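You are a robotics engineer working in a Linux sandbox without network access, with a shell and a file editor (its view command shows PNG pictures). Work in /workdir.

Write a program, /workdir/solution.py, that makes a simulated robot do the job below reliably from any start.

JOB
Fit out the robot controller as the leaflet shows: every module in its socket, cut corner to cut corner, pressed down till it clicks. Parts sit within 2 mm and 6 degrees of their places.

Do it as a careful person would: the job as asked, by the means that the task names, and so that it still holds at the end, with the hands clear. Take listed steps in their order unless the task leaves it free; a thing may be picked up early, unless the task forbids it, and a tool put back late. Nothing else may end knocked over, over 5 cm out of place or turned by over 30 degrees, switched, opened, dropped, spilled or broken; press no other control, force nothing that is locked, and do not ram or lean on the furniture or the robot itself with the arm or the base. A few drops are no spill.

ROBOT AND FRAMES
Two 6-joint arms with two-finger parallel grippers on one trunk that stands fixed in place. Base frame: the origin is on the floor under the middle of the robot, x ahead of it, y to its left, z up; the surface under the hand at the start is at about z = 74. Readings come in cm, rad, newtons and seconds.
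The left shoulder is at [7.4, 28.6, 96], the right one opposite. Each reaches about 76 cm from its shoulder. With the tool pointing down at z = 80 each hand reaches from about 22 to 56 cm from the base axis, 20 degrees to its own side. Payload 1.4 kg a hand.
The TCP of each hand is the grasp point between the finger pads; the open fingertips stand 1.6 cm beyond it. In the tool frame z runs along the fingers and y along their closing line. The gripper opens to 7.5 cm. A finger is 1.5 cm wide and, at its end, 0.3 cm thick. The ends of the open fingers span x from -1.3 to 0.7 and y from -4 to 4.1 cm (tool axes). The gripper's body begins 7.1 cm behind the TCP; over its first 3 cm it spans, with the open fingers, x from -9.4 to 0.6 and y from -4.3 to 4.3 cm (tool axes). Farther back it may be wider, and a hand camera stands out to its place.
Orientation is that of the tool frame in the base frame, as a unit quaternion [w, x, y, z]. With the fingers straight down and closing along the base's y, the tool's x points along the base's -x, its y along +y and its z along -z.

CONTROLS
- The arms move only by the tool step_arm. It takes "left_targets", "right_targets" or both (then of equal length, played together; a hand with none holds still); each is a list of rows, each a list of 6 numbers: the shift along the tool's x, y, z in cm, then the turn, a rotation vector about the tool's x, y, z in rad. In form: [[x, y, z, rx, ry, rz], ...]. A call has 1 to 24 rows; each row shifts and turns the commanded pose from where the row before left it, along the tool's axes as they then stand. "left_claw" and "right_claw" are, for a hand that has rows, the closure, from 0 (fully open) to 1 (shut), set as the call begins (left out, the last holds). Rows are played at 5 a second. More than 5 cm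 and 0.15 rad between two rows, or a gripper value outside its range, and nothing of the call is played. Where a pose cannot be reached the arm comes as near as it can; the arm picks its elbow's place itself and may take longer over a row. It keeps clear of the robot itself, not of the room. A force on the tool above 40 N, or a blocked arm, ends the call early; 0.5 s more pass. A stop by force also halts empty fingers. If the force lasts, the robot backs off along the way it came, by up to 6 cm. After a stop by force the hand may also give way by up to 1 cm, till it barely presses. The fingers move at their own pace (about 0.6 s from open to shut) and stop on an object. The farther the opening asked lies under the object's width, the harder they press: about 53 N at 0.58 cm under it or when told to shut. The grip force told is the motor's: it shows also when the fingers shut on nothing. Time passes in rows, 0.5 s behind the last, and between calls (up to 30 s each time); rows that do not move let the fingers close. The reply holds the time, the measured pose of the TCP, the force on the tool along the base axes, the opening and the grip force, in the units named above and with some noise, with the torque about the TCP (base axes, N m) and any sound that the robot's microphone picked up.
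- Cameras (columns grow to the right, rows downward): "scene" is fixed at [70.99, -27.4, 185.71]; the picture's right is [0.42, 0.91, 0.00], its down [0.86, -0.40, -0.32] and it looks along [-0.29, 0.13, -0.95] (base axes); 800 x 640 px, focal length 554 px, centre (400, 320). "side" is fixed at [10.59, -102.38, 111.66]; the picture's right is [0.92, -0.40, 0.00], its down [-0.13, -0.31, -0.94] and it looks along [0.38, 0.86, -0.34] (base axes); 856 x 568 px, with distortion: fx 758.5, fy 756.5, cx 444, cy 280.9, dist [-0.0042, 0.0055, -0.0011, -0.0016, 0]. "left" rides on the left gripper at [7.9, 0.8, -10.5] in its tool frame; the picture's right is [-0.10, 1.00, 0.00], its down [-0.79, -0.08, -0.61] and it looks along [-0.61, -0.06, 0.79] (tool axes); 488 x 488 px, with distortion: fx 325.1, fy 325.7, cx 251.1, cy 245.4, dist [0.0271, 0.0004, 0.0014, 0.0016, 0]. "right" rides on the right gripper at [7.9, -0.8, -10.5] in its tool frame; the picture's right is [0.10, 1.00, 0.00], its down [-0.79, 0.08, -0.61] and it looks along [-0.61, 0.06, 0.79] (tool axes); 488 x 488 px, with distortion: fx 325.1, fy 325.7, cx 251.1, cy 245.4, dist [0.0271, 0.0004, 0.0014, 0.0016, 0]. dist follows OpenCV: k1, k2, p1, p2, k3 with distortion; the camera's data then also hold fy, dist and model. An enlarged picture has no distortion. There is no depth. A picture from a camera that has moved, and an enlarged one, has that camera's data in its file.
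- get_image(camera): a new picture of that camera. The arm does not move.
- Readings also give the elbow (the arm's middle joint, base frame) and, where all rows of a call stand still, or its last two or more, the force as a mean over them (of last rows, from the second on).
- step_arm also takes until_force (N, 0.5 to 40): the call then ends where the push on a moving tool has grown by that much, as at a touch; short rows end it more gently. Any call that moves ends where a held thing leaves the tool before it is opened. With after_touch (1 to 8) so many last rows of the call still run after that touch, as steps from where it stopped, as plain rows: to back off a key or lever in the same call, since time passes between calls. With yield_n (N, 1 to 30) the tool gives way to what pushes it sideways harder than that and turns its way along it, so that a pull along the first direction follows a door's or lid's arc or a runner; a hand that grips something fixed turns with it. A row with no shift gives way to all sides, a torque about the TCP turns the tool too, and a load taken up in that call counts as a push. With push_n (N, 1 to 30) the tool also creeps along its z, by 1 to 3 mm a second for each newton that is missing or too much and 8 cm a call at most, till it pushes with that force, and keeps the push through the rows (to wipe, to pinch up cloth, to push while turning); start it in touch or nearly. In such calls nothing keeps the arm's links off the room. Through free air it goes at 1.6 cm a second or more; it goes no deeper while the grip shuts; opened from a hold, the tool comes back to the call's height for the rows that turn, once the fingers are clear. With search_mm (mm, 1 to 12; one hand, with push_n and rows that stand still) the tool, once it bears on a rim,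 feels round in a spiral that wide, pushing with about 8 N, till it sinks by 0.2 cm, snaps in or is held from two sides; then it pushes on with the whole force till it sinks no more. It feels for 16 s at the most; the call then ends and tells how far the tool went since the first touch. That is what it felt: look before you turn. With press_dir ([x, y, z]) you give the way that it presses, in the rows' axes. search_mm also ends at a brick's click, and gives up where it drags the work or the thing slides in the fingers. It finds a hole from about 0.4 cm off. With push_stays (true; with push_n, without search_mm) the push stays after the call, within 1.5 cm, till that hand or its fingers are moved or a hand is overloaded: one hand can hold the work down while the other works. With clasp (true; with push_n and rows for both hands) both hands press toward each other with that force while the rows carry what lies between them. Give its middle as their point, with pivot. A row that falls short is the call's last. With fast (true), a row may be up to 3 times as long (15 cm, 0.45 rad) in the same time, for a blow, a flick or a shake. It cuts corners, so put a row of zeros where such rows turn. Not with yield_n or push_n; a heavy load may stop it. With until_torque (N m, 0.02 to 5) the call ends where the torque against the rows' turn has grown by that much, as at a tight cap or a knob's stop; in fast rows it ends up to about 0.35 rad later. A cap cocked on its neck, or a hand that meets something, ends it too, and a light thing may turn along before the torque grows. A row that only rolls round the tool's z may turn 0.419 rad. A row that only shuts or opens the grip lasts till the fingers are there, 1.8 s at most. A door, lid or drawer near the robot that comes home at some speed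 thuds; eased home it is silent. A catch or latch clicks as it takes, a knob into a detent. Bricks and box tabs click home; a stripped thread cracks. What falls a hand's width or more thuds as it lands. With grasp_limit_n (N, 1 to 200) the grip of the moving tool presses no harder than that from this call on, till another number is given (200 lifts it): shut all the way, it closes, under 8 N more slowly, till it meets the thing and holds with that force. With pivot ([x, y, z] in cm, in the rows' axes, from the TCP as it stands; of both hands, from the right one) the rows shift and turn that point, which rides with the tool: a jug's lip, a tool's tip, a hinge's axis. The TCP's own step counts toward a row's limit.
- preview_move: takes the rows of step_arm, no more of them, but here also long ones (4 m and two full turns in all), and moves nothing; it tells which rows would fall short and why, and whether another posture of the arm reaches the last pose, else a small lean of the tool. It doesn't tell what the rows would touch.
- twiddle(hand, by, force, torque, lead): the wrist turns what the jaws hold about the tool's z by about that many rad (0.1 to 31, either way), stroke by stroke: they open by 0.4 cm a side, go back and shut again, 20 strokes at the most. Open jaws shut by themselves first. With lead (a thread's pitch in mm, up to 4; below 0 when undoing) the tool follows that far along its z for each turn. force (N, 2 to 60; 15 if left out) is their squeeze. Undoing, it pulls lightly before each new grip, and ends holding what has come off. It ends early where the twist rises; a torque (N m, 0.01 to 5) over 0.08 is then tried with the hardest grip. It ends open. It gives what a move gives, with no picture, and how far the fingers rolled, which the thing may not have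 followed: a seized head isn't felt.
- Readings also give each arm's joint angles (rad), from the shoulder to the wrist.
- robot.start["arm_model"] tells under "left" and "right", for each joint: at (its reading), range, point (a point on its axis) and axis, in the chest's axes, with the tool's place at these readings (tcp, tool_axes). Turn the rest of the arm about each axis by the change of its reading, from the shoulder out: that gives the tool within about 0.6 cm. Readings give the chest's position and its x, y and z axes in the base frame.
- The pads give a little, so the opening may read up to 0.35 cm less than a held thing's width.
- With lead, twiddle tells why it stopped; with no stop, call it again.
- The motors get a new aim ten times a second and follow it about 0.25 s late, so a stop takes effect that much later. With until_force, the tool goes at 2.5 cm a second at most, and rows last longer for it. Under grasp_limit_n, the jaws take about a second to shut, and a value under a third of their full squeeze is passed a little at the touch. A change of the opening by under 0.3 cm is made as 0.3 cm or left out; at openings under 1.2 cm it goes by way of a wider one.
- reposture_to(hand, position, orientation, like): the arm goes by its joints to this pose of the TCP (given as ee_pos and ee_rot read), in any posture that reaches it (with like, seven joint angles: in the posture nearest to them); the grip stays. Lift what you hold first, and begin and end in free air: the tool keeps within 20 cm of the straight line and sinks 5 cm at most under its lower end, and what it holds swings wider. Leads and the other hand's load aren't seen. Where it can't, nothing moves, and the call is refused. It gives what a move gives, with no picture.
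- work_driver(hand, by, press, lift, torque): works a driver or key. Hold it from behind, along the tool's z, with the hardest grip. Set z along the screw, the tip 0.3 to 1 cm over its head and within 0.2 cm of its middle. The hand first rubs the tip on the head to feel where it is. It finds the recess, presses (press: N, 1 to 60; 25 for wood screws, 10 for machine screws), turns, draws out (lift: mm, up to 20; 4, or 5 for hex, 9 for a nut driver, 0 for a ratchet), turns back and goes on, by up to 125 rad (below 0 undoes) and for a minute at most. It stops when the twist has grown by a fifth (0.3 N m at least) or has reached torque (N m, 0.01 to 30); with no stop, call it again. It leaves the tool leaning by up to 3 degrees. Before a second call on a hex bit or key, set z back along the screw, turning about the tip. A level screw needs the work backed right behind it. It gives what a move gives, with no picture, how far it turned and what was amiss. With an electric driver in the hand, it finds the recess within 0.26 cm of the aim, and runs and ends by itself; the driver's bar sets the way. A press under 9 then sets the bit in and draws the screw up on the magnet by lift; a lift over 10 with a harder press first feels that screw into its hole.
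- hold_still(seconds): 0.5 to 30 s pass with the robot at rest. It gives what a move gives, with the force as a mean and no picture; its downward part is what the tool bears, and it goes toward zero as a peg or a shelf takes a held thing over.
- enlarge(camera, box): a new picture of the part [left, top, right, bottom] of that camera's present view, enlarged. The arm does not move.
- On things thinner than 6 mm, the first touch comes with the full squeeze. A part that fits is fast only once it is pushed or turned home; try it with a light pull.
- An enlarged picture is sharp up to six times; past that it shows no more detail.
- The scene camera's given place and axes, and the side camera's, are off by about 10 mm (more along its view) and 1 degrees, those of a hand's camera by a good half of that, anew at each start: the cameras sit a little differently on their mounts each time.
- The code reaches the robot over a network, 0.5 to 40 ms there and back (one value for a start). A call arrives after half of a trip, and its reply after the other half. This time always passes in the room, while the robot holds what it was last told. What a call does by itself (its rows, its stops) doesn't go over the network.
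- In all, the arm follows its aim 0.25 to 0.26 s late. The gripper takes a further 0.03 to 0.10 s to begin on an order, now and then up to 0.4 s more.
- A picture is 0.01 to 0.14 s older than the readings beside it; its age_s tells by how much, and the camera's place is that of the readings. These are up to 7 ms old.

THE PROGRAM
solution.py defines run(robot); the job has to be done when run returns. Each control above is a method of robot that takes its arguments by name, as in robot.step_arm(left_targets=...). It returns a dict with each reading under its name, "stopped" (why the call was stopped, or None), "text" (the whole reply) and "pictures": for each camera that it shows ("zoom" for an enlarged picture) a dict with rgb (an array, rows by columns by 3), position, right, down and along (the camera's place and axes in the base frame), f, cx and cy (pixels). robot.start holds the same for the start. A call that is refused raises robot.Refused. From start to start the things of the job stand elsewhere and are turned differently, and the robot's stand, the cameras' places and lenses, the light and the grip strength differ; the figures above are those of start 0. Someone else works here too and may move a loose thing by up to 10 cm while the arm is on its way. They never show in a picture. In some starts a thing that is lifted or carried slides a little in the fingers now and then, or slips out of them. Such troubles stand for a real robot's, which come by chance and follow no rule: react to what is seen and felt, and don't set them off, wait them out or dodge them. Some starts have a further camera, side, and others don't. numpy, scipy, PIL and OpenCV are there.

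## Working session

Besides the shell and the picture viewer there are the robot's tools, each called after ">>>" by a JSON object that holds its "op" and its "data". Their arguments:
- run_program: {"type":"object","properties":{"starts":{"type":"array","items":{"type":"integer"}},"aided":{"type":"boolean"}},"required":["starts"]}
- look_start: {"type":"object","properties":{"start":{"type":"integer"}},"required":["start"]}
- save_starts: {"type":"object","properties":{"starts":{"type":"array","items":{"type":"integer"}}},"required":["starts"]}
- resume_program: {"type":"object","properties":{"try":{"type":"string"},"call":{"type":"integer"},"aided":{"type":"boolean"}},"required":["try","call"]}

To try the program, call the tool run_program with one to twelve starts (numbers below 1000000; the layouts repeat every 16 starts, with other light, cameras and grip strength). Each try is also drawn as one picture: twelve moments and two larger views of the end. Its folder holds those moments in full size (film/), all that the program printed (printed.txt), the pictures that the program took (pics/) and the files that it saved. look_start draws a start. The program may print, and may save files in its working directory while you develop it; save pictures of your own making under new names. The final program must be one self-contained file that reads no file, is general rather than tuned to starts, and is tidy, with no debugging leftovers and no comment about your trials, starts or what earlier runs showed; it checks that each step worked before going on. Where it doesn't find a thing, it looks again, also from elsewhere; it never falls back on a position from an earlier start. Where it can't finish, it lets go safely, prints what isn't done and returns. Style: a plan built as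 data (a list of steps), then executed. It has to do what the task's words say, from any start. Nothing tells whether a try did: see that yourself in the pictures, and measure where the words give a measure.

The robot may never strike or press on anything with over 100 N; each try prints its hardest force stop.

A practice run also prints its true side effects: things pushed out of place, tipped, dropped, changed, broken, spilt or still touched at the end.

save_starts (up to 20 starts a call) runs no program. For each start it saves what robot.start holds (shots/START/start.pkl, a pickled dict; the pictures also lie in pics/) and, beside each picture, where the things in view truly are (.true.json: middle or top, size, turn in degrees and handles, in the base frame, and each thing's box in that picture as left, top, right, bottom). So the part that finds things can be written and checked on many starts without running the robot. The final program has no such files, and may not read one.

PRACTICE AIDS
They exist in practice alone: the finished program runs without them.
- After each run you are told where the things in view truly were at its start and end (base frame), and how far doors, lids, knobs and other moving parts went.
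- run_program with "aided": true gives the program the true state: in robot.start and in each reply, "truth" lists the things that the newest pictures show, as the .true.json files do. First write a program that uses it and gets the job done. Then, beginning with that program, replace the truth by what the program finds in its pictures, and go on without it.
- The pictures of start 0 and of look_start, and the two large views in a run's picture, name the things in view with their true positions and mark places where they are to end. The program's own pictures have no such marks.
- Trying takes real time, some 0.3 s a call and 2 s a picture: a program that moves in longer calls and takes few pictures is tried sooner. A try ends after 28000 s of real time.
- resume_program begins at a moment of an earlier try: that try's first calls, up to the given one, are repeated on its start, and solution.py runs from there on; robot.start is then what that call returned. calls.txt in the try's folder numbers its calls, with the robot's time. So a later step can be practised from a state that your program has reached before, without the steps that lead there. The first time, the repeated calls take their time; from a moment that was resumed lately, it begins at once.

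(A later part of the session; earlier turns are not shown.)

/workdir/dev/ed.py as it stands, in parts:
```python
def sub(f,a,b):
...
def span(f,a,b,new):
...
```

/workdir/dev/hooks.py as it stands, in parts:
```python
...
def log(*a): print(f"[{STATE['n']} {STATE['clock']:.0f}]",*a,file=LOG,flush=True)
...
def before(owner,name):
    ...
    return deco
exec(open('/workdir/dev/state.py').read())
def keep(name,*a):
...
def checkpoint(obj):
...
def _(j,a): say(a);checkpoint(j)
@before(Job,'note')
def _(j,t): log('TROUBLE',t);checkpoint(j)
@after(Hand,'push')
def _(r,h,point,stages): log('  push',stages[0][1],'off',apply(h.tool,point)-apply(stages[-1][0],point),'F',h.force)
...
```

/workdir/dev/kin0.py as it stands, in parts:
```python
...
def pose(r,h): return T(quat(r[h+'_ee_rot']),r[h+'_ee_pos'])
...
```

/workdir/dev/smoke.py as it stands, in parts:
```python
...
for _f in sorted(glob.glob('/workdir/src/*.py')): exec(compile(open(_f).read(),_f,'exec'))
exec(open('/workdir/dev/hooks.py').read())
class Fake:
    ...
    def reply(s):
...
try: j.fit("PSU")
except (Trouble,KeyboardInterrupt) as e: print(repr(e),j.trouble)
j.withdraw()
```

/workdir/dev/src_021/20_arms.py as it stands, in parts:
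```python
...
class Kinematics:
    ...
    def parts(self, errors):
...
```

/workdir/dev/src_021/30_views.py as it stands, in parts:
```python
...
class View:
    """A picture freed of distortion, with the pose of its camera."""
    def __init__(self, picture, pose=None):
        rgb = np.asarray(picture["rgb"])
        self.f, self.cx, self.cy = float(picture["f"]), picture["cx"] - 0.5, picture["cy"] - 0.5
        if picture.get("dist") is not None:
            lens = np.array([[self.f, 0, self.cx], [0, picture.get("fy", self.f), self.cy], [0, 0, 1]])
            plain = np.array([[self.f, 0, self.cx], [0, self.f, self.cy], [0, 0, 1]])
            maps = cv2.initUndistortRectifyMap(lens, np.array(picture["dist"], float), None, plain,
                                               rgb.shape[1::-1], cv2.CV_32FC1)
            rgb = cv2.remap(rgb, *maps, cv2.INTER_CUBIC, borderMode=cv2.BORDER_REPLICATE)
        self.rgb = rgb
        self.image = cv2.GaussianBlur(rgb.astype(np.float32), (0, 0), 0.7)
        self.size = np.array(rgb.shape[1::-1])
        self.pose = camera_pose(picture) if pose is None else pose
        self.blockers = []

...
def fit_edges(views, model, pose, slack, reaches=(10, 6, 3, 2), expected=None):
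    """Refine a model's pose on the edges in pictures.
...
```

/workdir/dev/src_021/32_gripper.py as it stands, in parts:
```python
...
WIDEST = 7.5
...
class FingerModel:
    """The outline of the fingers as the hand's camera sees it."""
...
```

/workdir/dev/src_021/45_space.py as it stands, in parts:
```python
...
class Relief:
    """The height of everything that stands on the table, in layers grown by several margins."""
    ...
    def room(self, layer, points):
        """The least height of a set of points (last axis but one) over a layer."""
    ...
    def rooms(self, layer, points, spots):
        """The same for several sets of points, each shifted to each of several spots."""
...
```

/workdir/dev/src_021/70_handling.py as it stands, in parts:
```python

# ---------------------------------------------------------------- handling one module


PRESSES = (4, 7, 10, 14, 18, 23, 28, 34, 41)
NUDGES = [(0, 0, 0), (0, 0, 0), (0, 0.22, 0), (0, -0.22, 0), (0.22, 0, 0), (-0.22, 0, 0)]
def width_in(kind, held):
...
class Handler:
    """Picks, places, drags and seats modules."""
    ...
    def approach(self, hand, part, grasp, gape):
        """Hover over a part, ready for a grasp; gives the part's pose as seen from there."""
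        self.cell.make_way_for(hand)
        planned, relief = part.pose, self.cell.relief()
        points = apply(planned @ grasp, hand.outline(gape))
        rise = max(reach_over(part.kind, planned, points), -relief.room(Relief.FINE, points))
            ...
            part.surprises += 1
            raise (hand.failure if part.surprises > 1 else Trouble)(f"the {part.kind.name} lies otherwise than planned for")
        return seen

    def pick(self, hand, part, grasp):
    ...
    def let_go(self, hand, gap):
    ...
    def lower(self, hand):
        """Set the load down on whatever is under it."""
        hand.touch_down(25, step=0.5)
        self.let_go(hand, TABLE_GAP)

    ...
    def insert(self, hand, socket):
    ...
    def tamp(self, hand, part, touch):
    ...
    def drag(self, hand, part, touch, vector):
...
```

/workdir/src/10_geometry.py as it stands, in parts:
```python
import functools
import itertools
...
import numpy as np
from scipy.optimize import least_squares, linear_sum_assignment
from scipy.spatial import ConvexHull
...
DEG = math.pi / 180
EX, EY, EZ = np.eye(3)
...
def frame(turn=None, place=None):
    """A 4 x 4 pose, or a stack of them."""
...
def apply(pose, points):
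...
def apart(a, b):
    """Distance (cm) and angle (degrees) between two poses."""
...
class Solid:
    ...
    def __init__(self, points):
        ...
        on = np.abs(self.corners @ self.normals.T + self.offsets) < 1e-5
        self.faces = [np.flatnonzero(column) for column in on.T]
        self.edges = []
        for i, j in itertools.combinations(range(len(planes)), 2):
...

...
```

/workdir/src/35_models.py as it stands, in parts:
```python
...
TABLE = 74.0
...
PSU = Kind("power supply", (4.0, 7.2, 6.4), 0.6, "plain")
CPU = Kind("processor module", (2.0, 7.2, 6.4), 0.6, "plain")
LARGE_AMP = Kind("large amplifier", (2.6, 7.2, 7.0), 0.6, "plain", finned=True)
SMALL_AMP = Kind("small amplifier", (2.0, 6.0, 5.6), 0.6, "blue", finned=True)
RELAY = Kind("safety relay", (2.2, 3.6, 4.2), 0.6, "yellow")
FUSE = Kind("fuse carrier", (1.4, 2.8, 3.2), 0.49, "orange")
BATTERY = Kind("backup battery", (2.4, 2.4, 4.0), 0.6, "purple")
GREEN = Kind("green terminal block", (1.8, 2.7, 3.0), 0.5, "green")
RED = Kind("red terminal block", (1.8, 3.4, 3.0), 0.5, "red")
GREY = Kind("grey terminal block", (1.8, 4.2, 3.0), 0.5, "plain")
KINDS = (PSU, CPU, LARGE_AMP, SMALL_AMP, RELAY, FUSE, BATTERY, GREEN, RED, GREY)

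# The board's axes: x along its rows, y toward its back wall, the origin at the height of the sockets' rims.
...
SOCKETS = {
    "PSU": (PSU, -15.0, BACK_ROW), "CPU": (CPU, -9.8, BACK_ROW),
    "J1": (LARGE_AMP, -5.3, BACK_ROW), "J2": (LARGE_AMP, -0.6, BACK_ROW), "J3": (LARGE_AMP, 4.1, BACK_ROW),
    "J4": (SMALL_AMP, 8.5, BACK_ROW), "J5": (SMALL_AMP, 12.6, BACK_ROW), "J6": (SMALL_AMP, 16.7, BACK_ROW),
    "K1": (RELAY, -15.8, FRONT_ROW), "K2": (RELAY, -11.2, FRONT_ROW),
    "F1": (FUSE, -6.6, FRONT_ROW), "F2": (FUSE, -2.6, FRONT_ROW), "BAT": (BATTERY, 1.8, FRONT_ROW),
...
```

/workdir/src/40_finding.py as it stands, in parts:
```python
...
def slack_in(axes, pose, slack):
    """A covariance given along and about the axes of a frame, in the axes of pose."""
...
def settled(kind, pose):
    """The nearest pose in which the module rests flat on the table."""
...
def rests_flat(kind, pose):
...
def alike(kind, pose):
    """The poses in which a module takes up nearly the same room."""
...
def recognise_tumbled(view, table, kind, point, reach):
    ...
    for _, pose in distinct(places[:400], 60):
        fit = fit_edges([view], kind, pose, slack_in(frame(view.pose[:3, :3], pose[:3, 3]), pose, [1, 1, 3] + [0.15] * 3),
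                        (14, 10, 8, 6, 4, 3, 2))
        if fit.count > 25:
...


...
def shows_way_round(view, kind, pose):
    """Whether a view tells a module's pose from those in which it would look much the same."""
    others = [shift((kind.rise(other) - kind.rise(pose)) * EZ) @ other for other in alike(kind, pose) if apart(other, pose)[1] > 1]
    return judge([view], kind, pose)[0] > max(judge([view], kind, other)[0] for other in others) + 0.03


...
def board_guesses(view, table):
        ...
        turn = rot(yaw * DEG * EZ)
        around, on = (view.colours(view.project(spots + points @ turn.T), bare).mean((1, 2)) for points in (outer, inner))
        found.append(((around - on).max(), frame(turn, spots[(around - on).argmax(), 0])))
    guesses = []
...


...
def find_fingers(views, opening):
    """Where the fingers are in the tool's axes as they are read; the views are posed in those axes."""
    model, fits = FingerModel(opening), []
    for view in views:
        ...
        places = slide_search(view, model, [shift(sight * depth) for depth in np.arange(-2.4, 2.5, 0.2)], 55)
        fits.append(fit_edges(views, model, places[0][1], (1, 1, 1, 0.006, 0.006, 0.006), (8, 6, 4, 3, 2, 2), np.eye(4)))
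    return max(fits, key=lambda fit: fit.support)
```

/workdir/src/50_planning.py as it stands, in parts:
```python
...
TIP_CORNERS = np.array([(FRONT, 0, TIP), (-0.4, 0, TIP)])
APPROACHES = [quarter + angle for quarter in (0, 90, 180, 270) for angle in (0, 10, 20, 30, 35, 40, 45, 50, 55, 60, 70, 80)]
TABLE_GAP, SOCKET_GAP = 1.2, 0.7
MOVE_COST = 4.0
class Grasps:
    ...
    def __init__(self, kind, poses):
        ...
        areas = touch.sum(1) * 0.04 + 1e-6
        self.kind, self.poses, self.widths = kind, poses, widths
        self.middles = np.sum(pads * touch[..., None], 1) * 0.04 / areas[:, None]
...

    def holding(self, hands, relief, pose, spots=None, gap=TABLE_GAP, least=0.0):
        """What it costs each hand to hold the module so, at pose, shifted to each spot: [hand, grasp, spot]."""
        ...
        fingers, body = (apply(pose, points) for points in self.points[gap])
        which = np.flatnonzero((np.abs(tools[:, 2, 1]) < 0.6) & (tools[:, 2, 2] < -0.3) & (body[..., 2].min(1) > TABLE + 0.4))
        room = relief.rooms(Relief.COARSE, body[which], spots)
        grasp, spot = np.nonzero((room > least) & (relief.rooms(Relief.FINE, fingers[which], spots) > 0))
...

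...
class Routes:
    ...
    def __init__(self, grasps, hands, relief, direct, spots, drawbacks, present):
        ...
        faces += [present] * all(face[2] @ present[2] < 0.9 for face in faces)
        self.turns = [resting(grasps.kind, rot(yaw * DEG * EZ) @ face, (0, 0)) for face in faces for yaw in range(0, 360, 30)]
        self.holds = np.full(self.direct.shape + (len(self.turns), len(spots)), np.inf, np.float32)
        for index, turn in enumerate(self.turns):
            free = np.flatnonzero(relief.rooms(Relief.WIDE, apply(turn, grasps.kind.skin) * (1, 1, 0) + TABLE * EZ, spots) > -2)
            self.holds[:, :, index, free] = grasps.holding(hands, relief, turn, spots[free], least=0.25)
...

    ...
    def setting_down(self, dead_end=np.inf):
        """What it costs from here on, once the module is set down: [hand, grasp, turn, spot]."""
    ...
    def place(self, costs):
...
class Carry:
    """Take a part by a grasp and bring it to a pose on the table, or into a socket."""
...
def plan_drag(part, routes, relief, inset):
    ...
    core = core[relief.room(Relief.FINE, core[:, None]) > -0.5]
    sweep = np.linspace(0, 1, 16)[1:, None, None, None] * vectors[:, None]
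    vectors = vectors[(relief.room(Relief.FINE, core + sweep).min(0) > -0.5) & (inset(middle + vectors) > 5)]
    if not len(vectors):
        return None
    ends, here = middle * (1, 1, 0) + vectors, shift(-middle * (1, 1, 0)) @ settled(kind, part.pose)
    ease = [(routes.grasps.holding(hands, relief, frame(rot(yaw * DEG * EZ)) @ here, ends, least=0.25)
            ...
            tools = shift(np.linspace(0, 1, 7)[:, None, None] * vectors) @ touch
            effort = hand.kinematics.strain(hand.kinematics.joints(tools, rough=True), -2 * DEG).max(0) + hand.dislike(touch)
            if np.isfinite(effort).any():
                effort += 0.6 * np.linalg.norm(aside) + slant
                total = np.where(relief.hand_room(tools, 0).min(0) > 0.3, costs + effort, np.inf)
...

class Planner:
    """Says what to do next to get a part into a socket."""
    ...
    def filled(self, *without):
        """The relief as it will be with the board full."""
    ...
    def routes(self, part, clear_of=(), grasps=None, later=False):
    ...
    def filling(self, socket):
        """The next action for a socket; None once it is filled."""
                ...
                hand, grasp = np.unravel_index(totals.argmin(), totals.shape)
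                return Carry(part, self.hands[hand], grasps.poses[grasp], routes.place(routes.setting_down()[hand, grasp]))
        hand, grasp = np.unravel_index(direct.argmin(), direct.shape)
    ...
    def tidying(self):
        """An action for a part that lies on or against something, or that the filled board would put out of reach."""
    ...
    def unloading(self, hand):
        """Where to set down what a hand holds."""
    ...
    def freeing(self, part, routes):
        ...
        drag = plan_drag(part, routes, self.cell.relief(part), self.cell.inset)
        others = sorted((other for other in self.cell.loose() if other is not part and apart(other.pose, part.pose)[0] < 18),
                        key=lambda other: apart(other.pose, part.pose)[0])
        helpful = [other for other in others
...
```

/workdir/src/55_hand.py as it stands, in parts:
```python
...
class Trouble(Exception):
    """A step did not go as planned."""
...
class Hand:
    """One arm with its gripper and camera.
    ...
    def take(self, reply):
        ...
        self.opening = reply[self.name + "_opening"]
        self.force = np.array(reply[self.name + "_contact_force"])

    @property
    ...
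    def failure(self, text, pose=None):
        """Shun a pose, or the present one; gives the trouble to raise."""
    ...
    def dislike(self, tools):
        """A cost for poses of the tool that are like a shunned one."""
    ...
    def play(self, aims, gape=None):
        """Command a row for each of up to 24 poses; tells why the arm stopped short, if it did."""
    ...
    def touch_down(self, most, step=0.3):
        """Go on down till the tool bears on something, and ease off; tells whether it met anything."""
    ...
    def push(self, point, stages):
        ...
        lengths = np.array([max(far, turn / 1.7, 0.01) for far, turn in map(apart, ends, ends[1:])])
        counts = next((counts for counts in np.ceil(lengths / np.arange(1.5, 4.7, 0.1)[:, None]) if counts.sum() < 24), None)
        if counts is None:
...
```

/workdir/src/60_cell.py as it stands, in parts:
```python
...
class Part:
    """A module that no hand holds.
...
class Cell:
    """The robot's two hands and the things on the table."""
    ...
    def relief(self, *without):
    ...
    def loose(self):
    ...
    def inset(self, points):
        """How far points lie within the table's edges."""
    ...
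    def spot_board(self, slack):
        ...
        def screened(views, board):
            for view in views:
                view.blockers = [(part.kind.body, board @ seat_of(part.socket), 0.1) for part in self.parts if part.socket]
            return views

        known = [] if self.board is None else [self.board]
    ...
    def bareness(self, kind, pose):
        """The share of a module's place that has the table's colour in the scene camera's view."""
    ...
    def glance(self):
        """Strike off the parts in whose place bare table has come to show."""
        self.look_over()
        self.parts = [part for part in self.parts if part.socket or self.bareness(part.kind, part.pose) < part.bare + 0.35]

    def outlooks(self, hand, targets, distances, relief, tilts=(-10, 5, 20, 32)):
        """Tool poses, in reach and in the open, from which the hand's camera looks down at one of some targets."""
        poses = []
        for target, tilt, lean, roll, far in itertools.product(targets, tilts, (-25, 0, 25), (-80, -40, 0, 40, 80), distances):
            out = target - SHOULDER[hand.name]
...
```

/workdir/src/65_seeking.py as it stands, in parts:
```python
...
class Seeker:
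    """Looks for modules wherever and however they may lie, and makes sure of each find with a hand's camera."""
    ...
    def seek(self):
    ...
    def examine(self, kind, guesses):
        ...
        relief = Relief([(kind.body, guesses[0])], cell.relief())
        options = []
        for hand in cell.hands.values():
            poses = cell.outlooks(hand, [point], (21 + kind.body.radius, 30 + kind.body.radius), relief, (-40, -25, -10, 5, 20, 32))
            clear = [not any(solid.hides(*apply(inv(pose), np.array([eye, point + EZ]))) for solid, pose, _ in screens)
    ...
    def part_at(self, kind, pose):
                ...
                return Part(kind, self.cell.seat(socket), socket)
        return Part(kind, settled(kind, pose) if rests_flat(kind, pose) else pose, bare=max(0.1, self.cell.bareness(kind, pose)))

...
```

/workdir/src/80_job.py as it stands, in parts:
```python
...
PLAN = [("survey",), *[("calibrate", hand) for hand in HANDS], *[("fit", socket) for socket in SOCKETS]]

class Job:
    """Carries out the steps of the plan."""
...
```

```bash
cd /workdir/dev; grep -n "KINDS\|\.widths\|\.faces\|\.rgb\|\.force\b" ../src/*.py hooks.py lib.py state.py p1.py | cut -c1-140; python - <<'E'
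from ed import *
sub('10_geometry.py','import functools','''"""Fits out the robot controller: every module into its socket, in the leaflet's order, pressed till it clicks.

The scene camera finds the board and the modules. Each arm then learns its own errors from its camera's views of the
board. A module is set down and taken anew till a hand holds it so that it can be pressed home. Whatever is moved,
slips or falls is sought again. Lengths are in cm.
"""

import functools''')
sub('10_geometry.py','least_squares, ','')
sub('10_geometry.py','        self.faces = [np.flatnonzero(column) for column in on.T]\n','')
sub('35_models.py','KINDS = (PSU, CPU, LARGE_AMP, SMALL_AMP, RELAY, FUSE, BATTERY, GREEN, RED, GREY)\n','')
sub('40_finding.py','''        fit = fit_edges([view], kind, pose, slack_in(frame(view.pose[:3, :3], pose[:3, 3]), pose, [1, 1, 3] + [0.15] * 3),
                        (14, 10, 8, 6, 4, 3, 2))''','''        slack = slack_in(frame(view.pose[:3, :3], pose[:3, 3]), pose, [1, 1, 3] + [0.15] * 3)
        fit = fit_edges([view], kind, pose, slack, (14, 10, 8, 6, 4, 3, 2))''')
sub('40_finding.py','@ other for other in alike(kind, pose) if apart(other, pose)[1] > 1]','@ other\n              for other in alike(kind, pose) if apart(other, pose)[1] > 1]')
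sub('40_finding.py','.mean((1, 2)) for points in (outer, inner))','.mean((1, 2))\n                      for points in (outer, inner))')
sub('40_finding.py','''    model, fits = FingerModel(opening), []''','''    model, slack, fits = FingerModel(opening), (1, 1, 1, 0.006, 0.006, 0.006), []''')
sub('40_finding.py','places[0][1], (1, 1, 1, 0.006, 0.006, 0.006), (8','places[0][1], slack, (8')
sub('50_planning.py','(0, 90, 180, 270) for angle in (0, 10','(0, 90, 180, 270)\n              for angle in (0, 10')
span('50_planning.py','        self.kind, self.poses, self.widths','    def holding(','''        self.kind, self.poses = kind, poses
        self.middles = np.sum(pads * touch[..., None], 1) * 0.04 / areas[:, None]
        self.costs = (np.where(areas > 0.3, 0.8 / areas, 9) + np.clip(2 * (widths + 1.0 - WIDEST), 0, None)
                      + np.linalg.norm(self.middles, axis=1) * kind.size.prod() / 400)
        self.points = {gap: [apply(poses, np.array([points(min(width + gap, WIDEST)) for width in widths]))
                             for points in (finger_points, body_points)] for gap in (TABLE_GAP, SOCKET_GAP)}

''')
sub('50_planning.py','(tools[:, 2, 2] < -0.3) & (body','(tools[:, 2, 2] < -0.3)\n                               & (body')
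sub('50_planning.py','face, (0, 0)) for face in faces for yaw','face, (0, 0))\n                      for face in faces for yaw')
sub('50_planning.py','''            free = np.flatnonzero(relief.rooms(Relief.WIDE, apply(turn, grasps.kind.skin) * (1, 1, 0) + TABLE * EZ, spots) > -2)''','''            footprint = apply(turn, grasps.kind.skin) * (1, 1, 0) + TABLE * EZ
            free = np.flatnonzero(relief.rooms(Relief.WIDE, footprint, spots) > -2)''')
sub('50_planning.py','''-2 * DEG).max(0) + hand.dislike(touch)
            if np.isfinite(effort).any():
                effort += 0.6 * np.linalg.norm(aside) + slant''','''-2 * DEG).max(0)
            if np.isfinite(effort).any():
                effort += hand.dislike(touch) + 0.6 * np.linalg.norm(aside) + slant''')
sub('50_planning.py','''    if not len(vectors):
        return None
''','''    if not len(vectors):
        return None
''')
sub('50_planning.py','''    sweep = np.linspace(0, 1, 16)[1:, None, None, None] * vectors[:, None]
    vectors = vectors[(relief.room(Relief.FINE, core + sweep).min(0) > -0.5) & (inset(middle + vectors) > 5)]
''','''    if len(core):
        sweep = np.linspace(0, 1, 16)[1:, None, None, None] * vectors[:, None]
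        vectors = vectors[relief.room(Relief.FINE, core + sweep).min(0) > -0.5]
    vectors = vectors[inset(middle + vectors) > 5]
''')
sub('50_planning.py','''                return Carry(part, self.hands[hand], grasps.poses[grasp], routes.place(routes.setting_down()[hand, grasp]))''','''                place = routes.place(routes.setting_down()[hand, grasp])
                return Carry(part, self.hands[hand], grasps.poses[grasp], place)''')
sub('50_planning.py','''        others = sorted((other for other in self.cell.loose() if other is not part and apart(other.pose, part.pose)[0] < 18),
                        key=lambda other: apart(other.pose, part.pose)[0])''','''        distances = {other: apart(other.pose, part.pose)[0] for other in self.cell.loose() if other is not part}
        others = sorted((other for other in distances if distances[other] < 18), key=distances.get)''')
sub('55_hand.py','''        counts = next((counts for counts in np.ceil(lengths / np.arange(1.5, 4.7, 0.1)[:, None]) if counts.sum() < 24), None)''','''        choices = np.ceil(lengths / np.arange(1.5, 4.7, 0.1)[:, None])
        counts = next((counts for counts in choices if counts.sum() < 24), None)''')
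sub('60_cell.py','0.1) for part in self.parts if part.socket]\n            return views','0.1)\n                                 for part in self.parts if part.socket]\n            return views')
sub('60_cell.py','self.parts = [part for part in self.parts if part.socket or self.bareness','self.parts = [part for part in self.parts\n                      if part.socket or self.bareness')
sub('60_cell.py','''        poses = []
        for target, tilt, lean, roll, far in itertools.product(targets, tilts, (-25, 0, 25), (-80, -40, 0, 40, 80), distances):''','''        poses, leans, rolls = [], (-25, 0, 25), (-80, -40, 0, 40, 80)
        for target, tilt, lean, roll, far in itertools.product(targets, tilts, leans, rolls, distances):''')
sub('65_seeking.py','''        options = []
        for hand in cell.hands.values():
            poses = cell.outlooks(hand, [point], (21 + kind.body.radius, 30 + kind.body.radius), relief, (-40, -25, -10, 5, 20, 32))''','''        options, distances = [], (21 + kind.body.radius, 30 + kind.body.radius)
        for hand in cell.hands.values():
            poses = cell.outlooks(hand, [point], distances, relief, (-40, -25, -10, 5, 20, 32))''')
sub('65_seeking.py','''        return Part(kind, settled(kind, pose) if rests_flat(kind, pose) else pose, bare=max(0.1, self.cell.bareness(kind, pose)))''','''        bare = max(0.1, self.cell.bareness(kind, pose))
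        return Part(kind, settled(kind, pose) if rests_flat(kind, pose) else pose, bare=bare)''')
sub('70_handling.py','''            raise (hand.failure if part.surprises > 1 else Trouble)(f"the {part.kind.name} lies otherwise than planned for")''','''            text = f"the {part.kind.name} lies otherwise than planned for"
            raise hand.failure(text) if part.surprises > 1 else Trouble(text)''')
sub('70_handling.py','# ---------------------------------------------------------------- handling one module\n\n\n','# ---------------------------------------------------------------- handling one module\n\n# The forces (N) of successive pushes, and the offsets of successive tries to enter a socket.\n')
sub('55_hand.py','''        self.force = np.array(reply[self.name + "_contact_force"])\n''','')
sub('30_views.py','''        self.rgb = rgb\n''','')
span('80_job.py','class Job:',None,'''# Besides a step that goes wrong, a picture or a pose may be too poor to compute with.
SETBACKS = (Trouble, ValueError, cv2.error)


class Job:
    """Carries out the steps of the plan."""

    def __init__(self, robot):
        self.cell = Cell(robot)
        self.planner, self.seeker = Planner(self.cell), Seeker(self.cell)
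        self.handler = Handler(self.cell, self.seeker)

    def survey(self):
        self.cell.survey()

    def calibrate(self, name):
        self.cell.calibrate(self.cell.hands[name])

    def fit(self, socket):
        """Look, choose and act till the socket is filled."""
        reason, deadlocks = "the moves lead nowhere", 0
        for _ in range(30):
            try:
                if self.advance(socket):
                    return
            except Deadlock as deadlock:
                reason, deadlocks, self.seeker.given_up = deadlock, deadlocks + 1, []
                if deadlocks == 3:
                    break
            except SETBACKS as setback:
                reason = setback
        raise Trouble(f"{socket} is not filled, since {reason}")

    def advance(self, socket):
        """Take one action toward filling a socket; tells whether none was left to take."""
        self.unload()
        self.cell.glance()
        self.seeker.seek()
        action = self.planner.tidying() or self.planner.filling(socket)
        if action is not None:
            self.do(action)
        return action is None

    def do(self, action):
        if isinstance(action, Drag):
            self.handler.drag(action.hand, action.part, action.touch, action.vector)
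        elif isinstance(action, Tamp):
            self.handler.tamp(action.hand, action.part, action.touch)
        else:
            self.handler.pick(action.hand, action.part, action.grasp)
            if action.socket:
                self.handler.insert(action.hand, action.socket)
            else:
                self.handler.place(action.hand, action.place)

    def unload(self):
        """Set down whatever a hand still holds, to be looked at anew."""
        for hand in self.cell.hands.values():
            if hand.load:
                hand.play([hand.aim] * 3)
                if hand.opening < width_in(*hand.load) - 0.6:
                    hand.load = None
                else:
                    self.cell.parts.remove(self.handler.place(hand, self.planner.unloading(hand)))

    def withdraw(self):
        """Leave both hands empty and clear of the work, as far as that can be done."""
        steps = [self.unload] * 3 + [functools.partial(step, hand) for step in (self.handler.lower, self.cell.rest) * 2
                                     for hand in self.cell.hands.values()]
        for step in steps:
            with contextlib.suppress(*SETBACKS):
                step()


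def run(robot):
    job = Job(robot)
    try:
        for step, *arguments in PLAN:
            getattr(job, step)(*arguments)
    except SETBACKS as setback:
        print(f"Stopped: {setback}.")
    job.withdraw()
    home = [part.socket for part in job.cell.parts if part.home]
    undone = [socket for socket in SOCKETS if socket not in home]
    print(f"Not clicked home: {', '.join(undone)}." if undone else "Every module has clicked into its socket.")
''')
sub('10_geometry.py','import functools','import contextlib\nimport functools')
sub('70_handling.py','''        """Set the load down on whatever is under it."""
        hand.touch_down(25, step=0.5)
        self.let_go(hand, TABLE_GAP)''','''        """Set any load down on whatever is under it."""
        if hand.load:
            hand.touch_down(25, step=0.5)
            self.let_go(hand, TABLE_GAP)''')
# dev helpers: give back what only the logs used
s=open('state.py').read()
s+='''
KINDS=(PSU,CPU,LARGE_AMP,SMALL_AMP,RELAY,FUSE,BATTERY,GREEN,RED,GREY)
_vi=View.__init__
def _vinit(v,picture,pose=None):
    keep={};blur=cv2.GaussianBlur
    def spy(im,*a): keep['rgb']=im;return blur(im,*a)
    cv2.GaussianBlur=spy
    try: _vi(v,picture,pose)
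    finally: cv2.GaussianBlur=blur
    v.rgb=keep['rgb'].astype(np.uint8)
View.__init__=_vinit
_take=Hand.take
def _take2(h,reply): _take(h,reply);h.force=np.array(reply[h.name+'_contact_force'])
Hand.take=_take2
'''
open('state.py','w').write(s)
h=open('hooks.py').read()
h=h.replace('''@before(Job,'note')
def _(j,t): log('TROUBLE',t);checkpoint(j)
''','''_advance=Job.advance
def advance(j,s):
    try: return _advance(j,s)
    except Exception as t:
        log('TROUBLE',t)
        if not isinstance(t,Trouble): log('Error',traceback.format_exc()[-900:])
        checkpoint(j);raise
Job.advance=advance
''')
open('hooks.py','w').write(h)
E
cd ..; awk 'length>120{print FILENAME":"FNR": "$0}' src/*.py; cd dev; sed -i 's/print(repr(e),j.trouble)/print(repr(e))/' smoke.py; (timeout 300 python -u p1.py 1 2 10 > /tmp/p1a.out 2>&1 &) ; timeout 500 python -u smoke.py 3 2>&1 | tail; cat /tmp/p1a.out; grep -E "TROUBLE|Error" /tmp/smoke/log.txt | head
```

```text
../src/10_geometry.py:105:        self.faces = [np.flatnonzero(column) for column in on.T]
../src/30_views.py:23:        self.rgb = rgb
../src/35_models.py:57:KINDS = (PSU, CPU, LARGE_AMP, SMALL_AMP, RELAY, FUSE, BATTERY, GREEN, RED, GREY)
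../src/50_planning.py:22:        self.kind, self.poses, self.widths = kind, poses, widths
../src/55_hand.py:33:        self.force = np.array(reply[self.name + "_contact_force"])
hooks.py:21:    im=cv2.resize(view.rgb,None,fx=scale,fy=scale,interpolation=cv2.INTER_CUBIC).copy()
hooks.py:75:def _(r,h,*a): log('  touch',r,'F',h.force,'lag',round(h.lag(),2),'z',round(apply(h.tool@h.load[1],h.load[0].body.corners)[:,2].
hooks.py:79:def _(r,h,g): log('  grip',round(g,2),h.opening,'F',h.force,'lag',round(h.lag(),2))
hooks.py:91:def _(r,h,point,stages): log('  push',stages[0][1],'off',apply(h.tool,point)-apply(stages[-1][0],point),'F',h.force)
lib.py:7:    im=cv2.resize(view.rgb,None,fx=scale,fy=scale,interpolation=cv2.INTER_CUBIC).copy()
state.py:6:    v=View.__new__(View);v.__dict__.update(d);v.rgb=cv2.imdecode(jpg,1);v.image=cv2.GaussianBlur(v.rgb.astype(np.float32),(0,0),0
state.py:17:            if isinstance(o,View): return _restore_view,({k:v for k,v in o.__dict__.items() if k not in('rgb','image')},cv2.imen
p1.py:3:L=pickle.load(open('layouts.pkl','rb'));K={k.name:k for k in KINDS}
/workdir/runs/018_start3/pics/004_scene.png
survey 41.2174813747406 []
PSU
seek 2.86102294921875e-06 []
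Trouble('PSU is not filled, since no power supply is found')
  back [power s(77,24)+x63]dragl7 2.9s
2 moves 34 fail 0 29s 340 MB
  back [large a(61,34)+x-17]lz90>(29,39)-y60 [safety (62,-7)+x-132]dragr4 [safety (64,-10)+x-132]rz90>(35,-15)+x180 5.6s
[38 0] TROUBLE the power supply is not where it was
[39 0] TROUBLE no power supply is found
[40 0] TROUBLE no power supply is found
[41 0] TROUBLE no power supply is found
```

```bash
cd /workdir; ls; cat dev/build.py; wc -l src/* 2>/dev/null || wc -l dev/src/*
```

```text
dev
pics
runs
shots
solution.py
src
start0
v
import glob,sys
s=''.join(open(f).read()+'\n' for f in sorted(glob.glob('/workdir/src/*.py'))).rstrip()+'\n'
if len(sys.argv)>1: s+='\nexec(open("/workdir/dev/hooks.py").read())\n'+''.join(open(f'/workdir/dev/{f}').read() for f in sys.argv[1:] if f!='dev')
open('/workdir/solution.py','w').write(s)
   140 src/10_geometry.py
   153 src/20_arms.py
   224 src/30_views.py
    55 src/32_gripper.py
   130 src/35_models.py
   292 src/40_finding.py
    82 src/45_space.py
   308 src/50_planning.py
   237 src/55_hand.py
   283 src/60_cell.py
   106 src/65_seeking.py
   237 src/70_handling.py
    91 src/80_job.py
  2338 total
```

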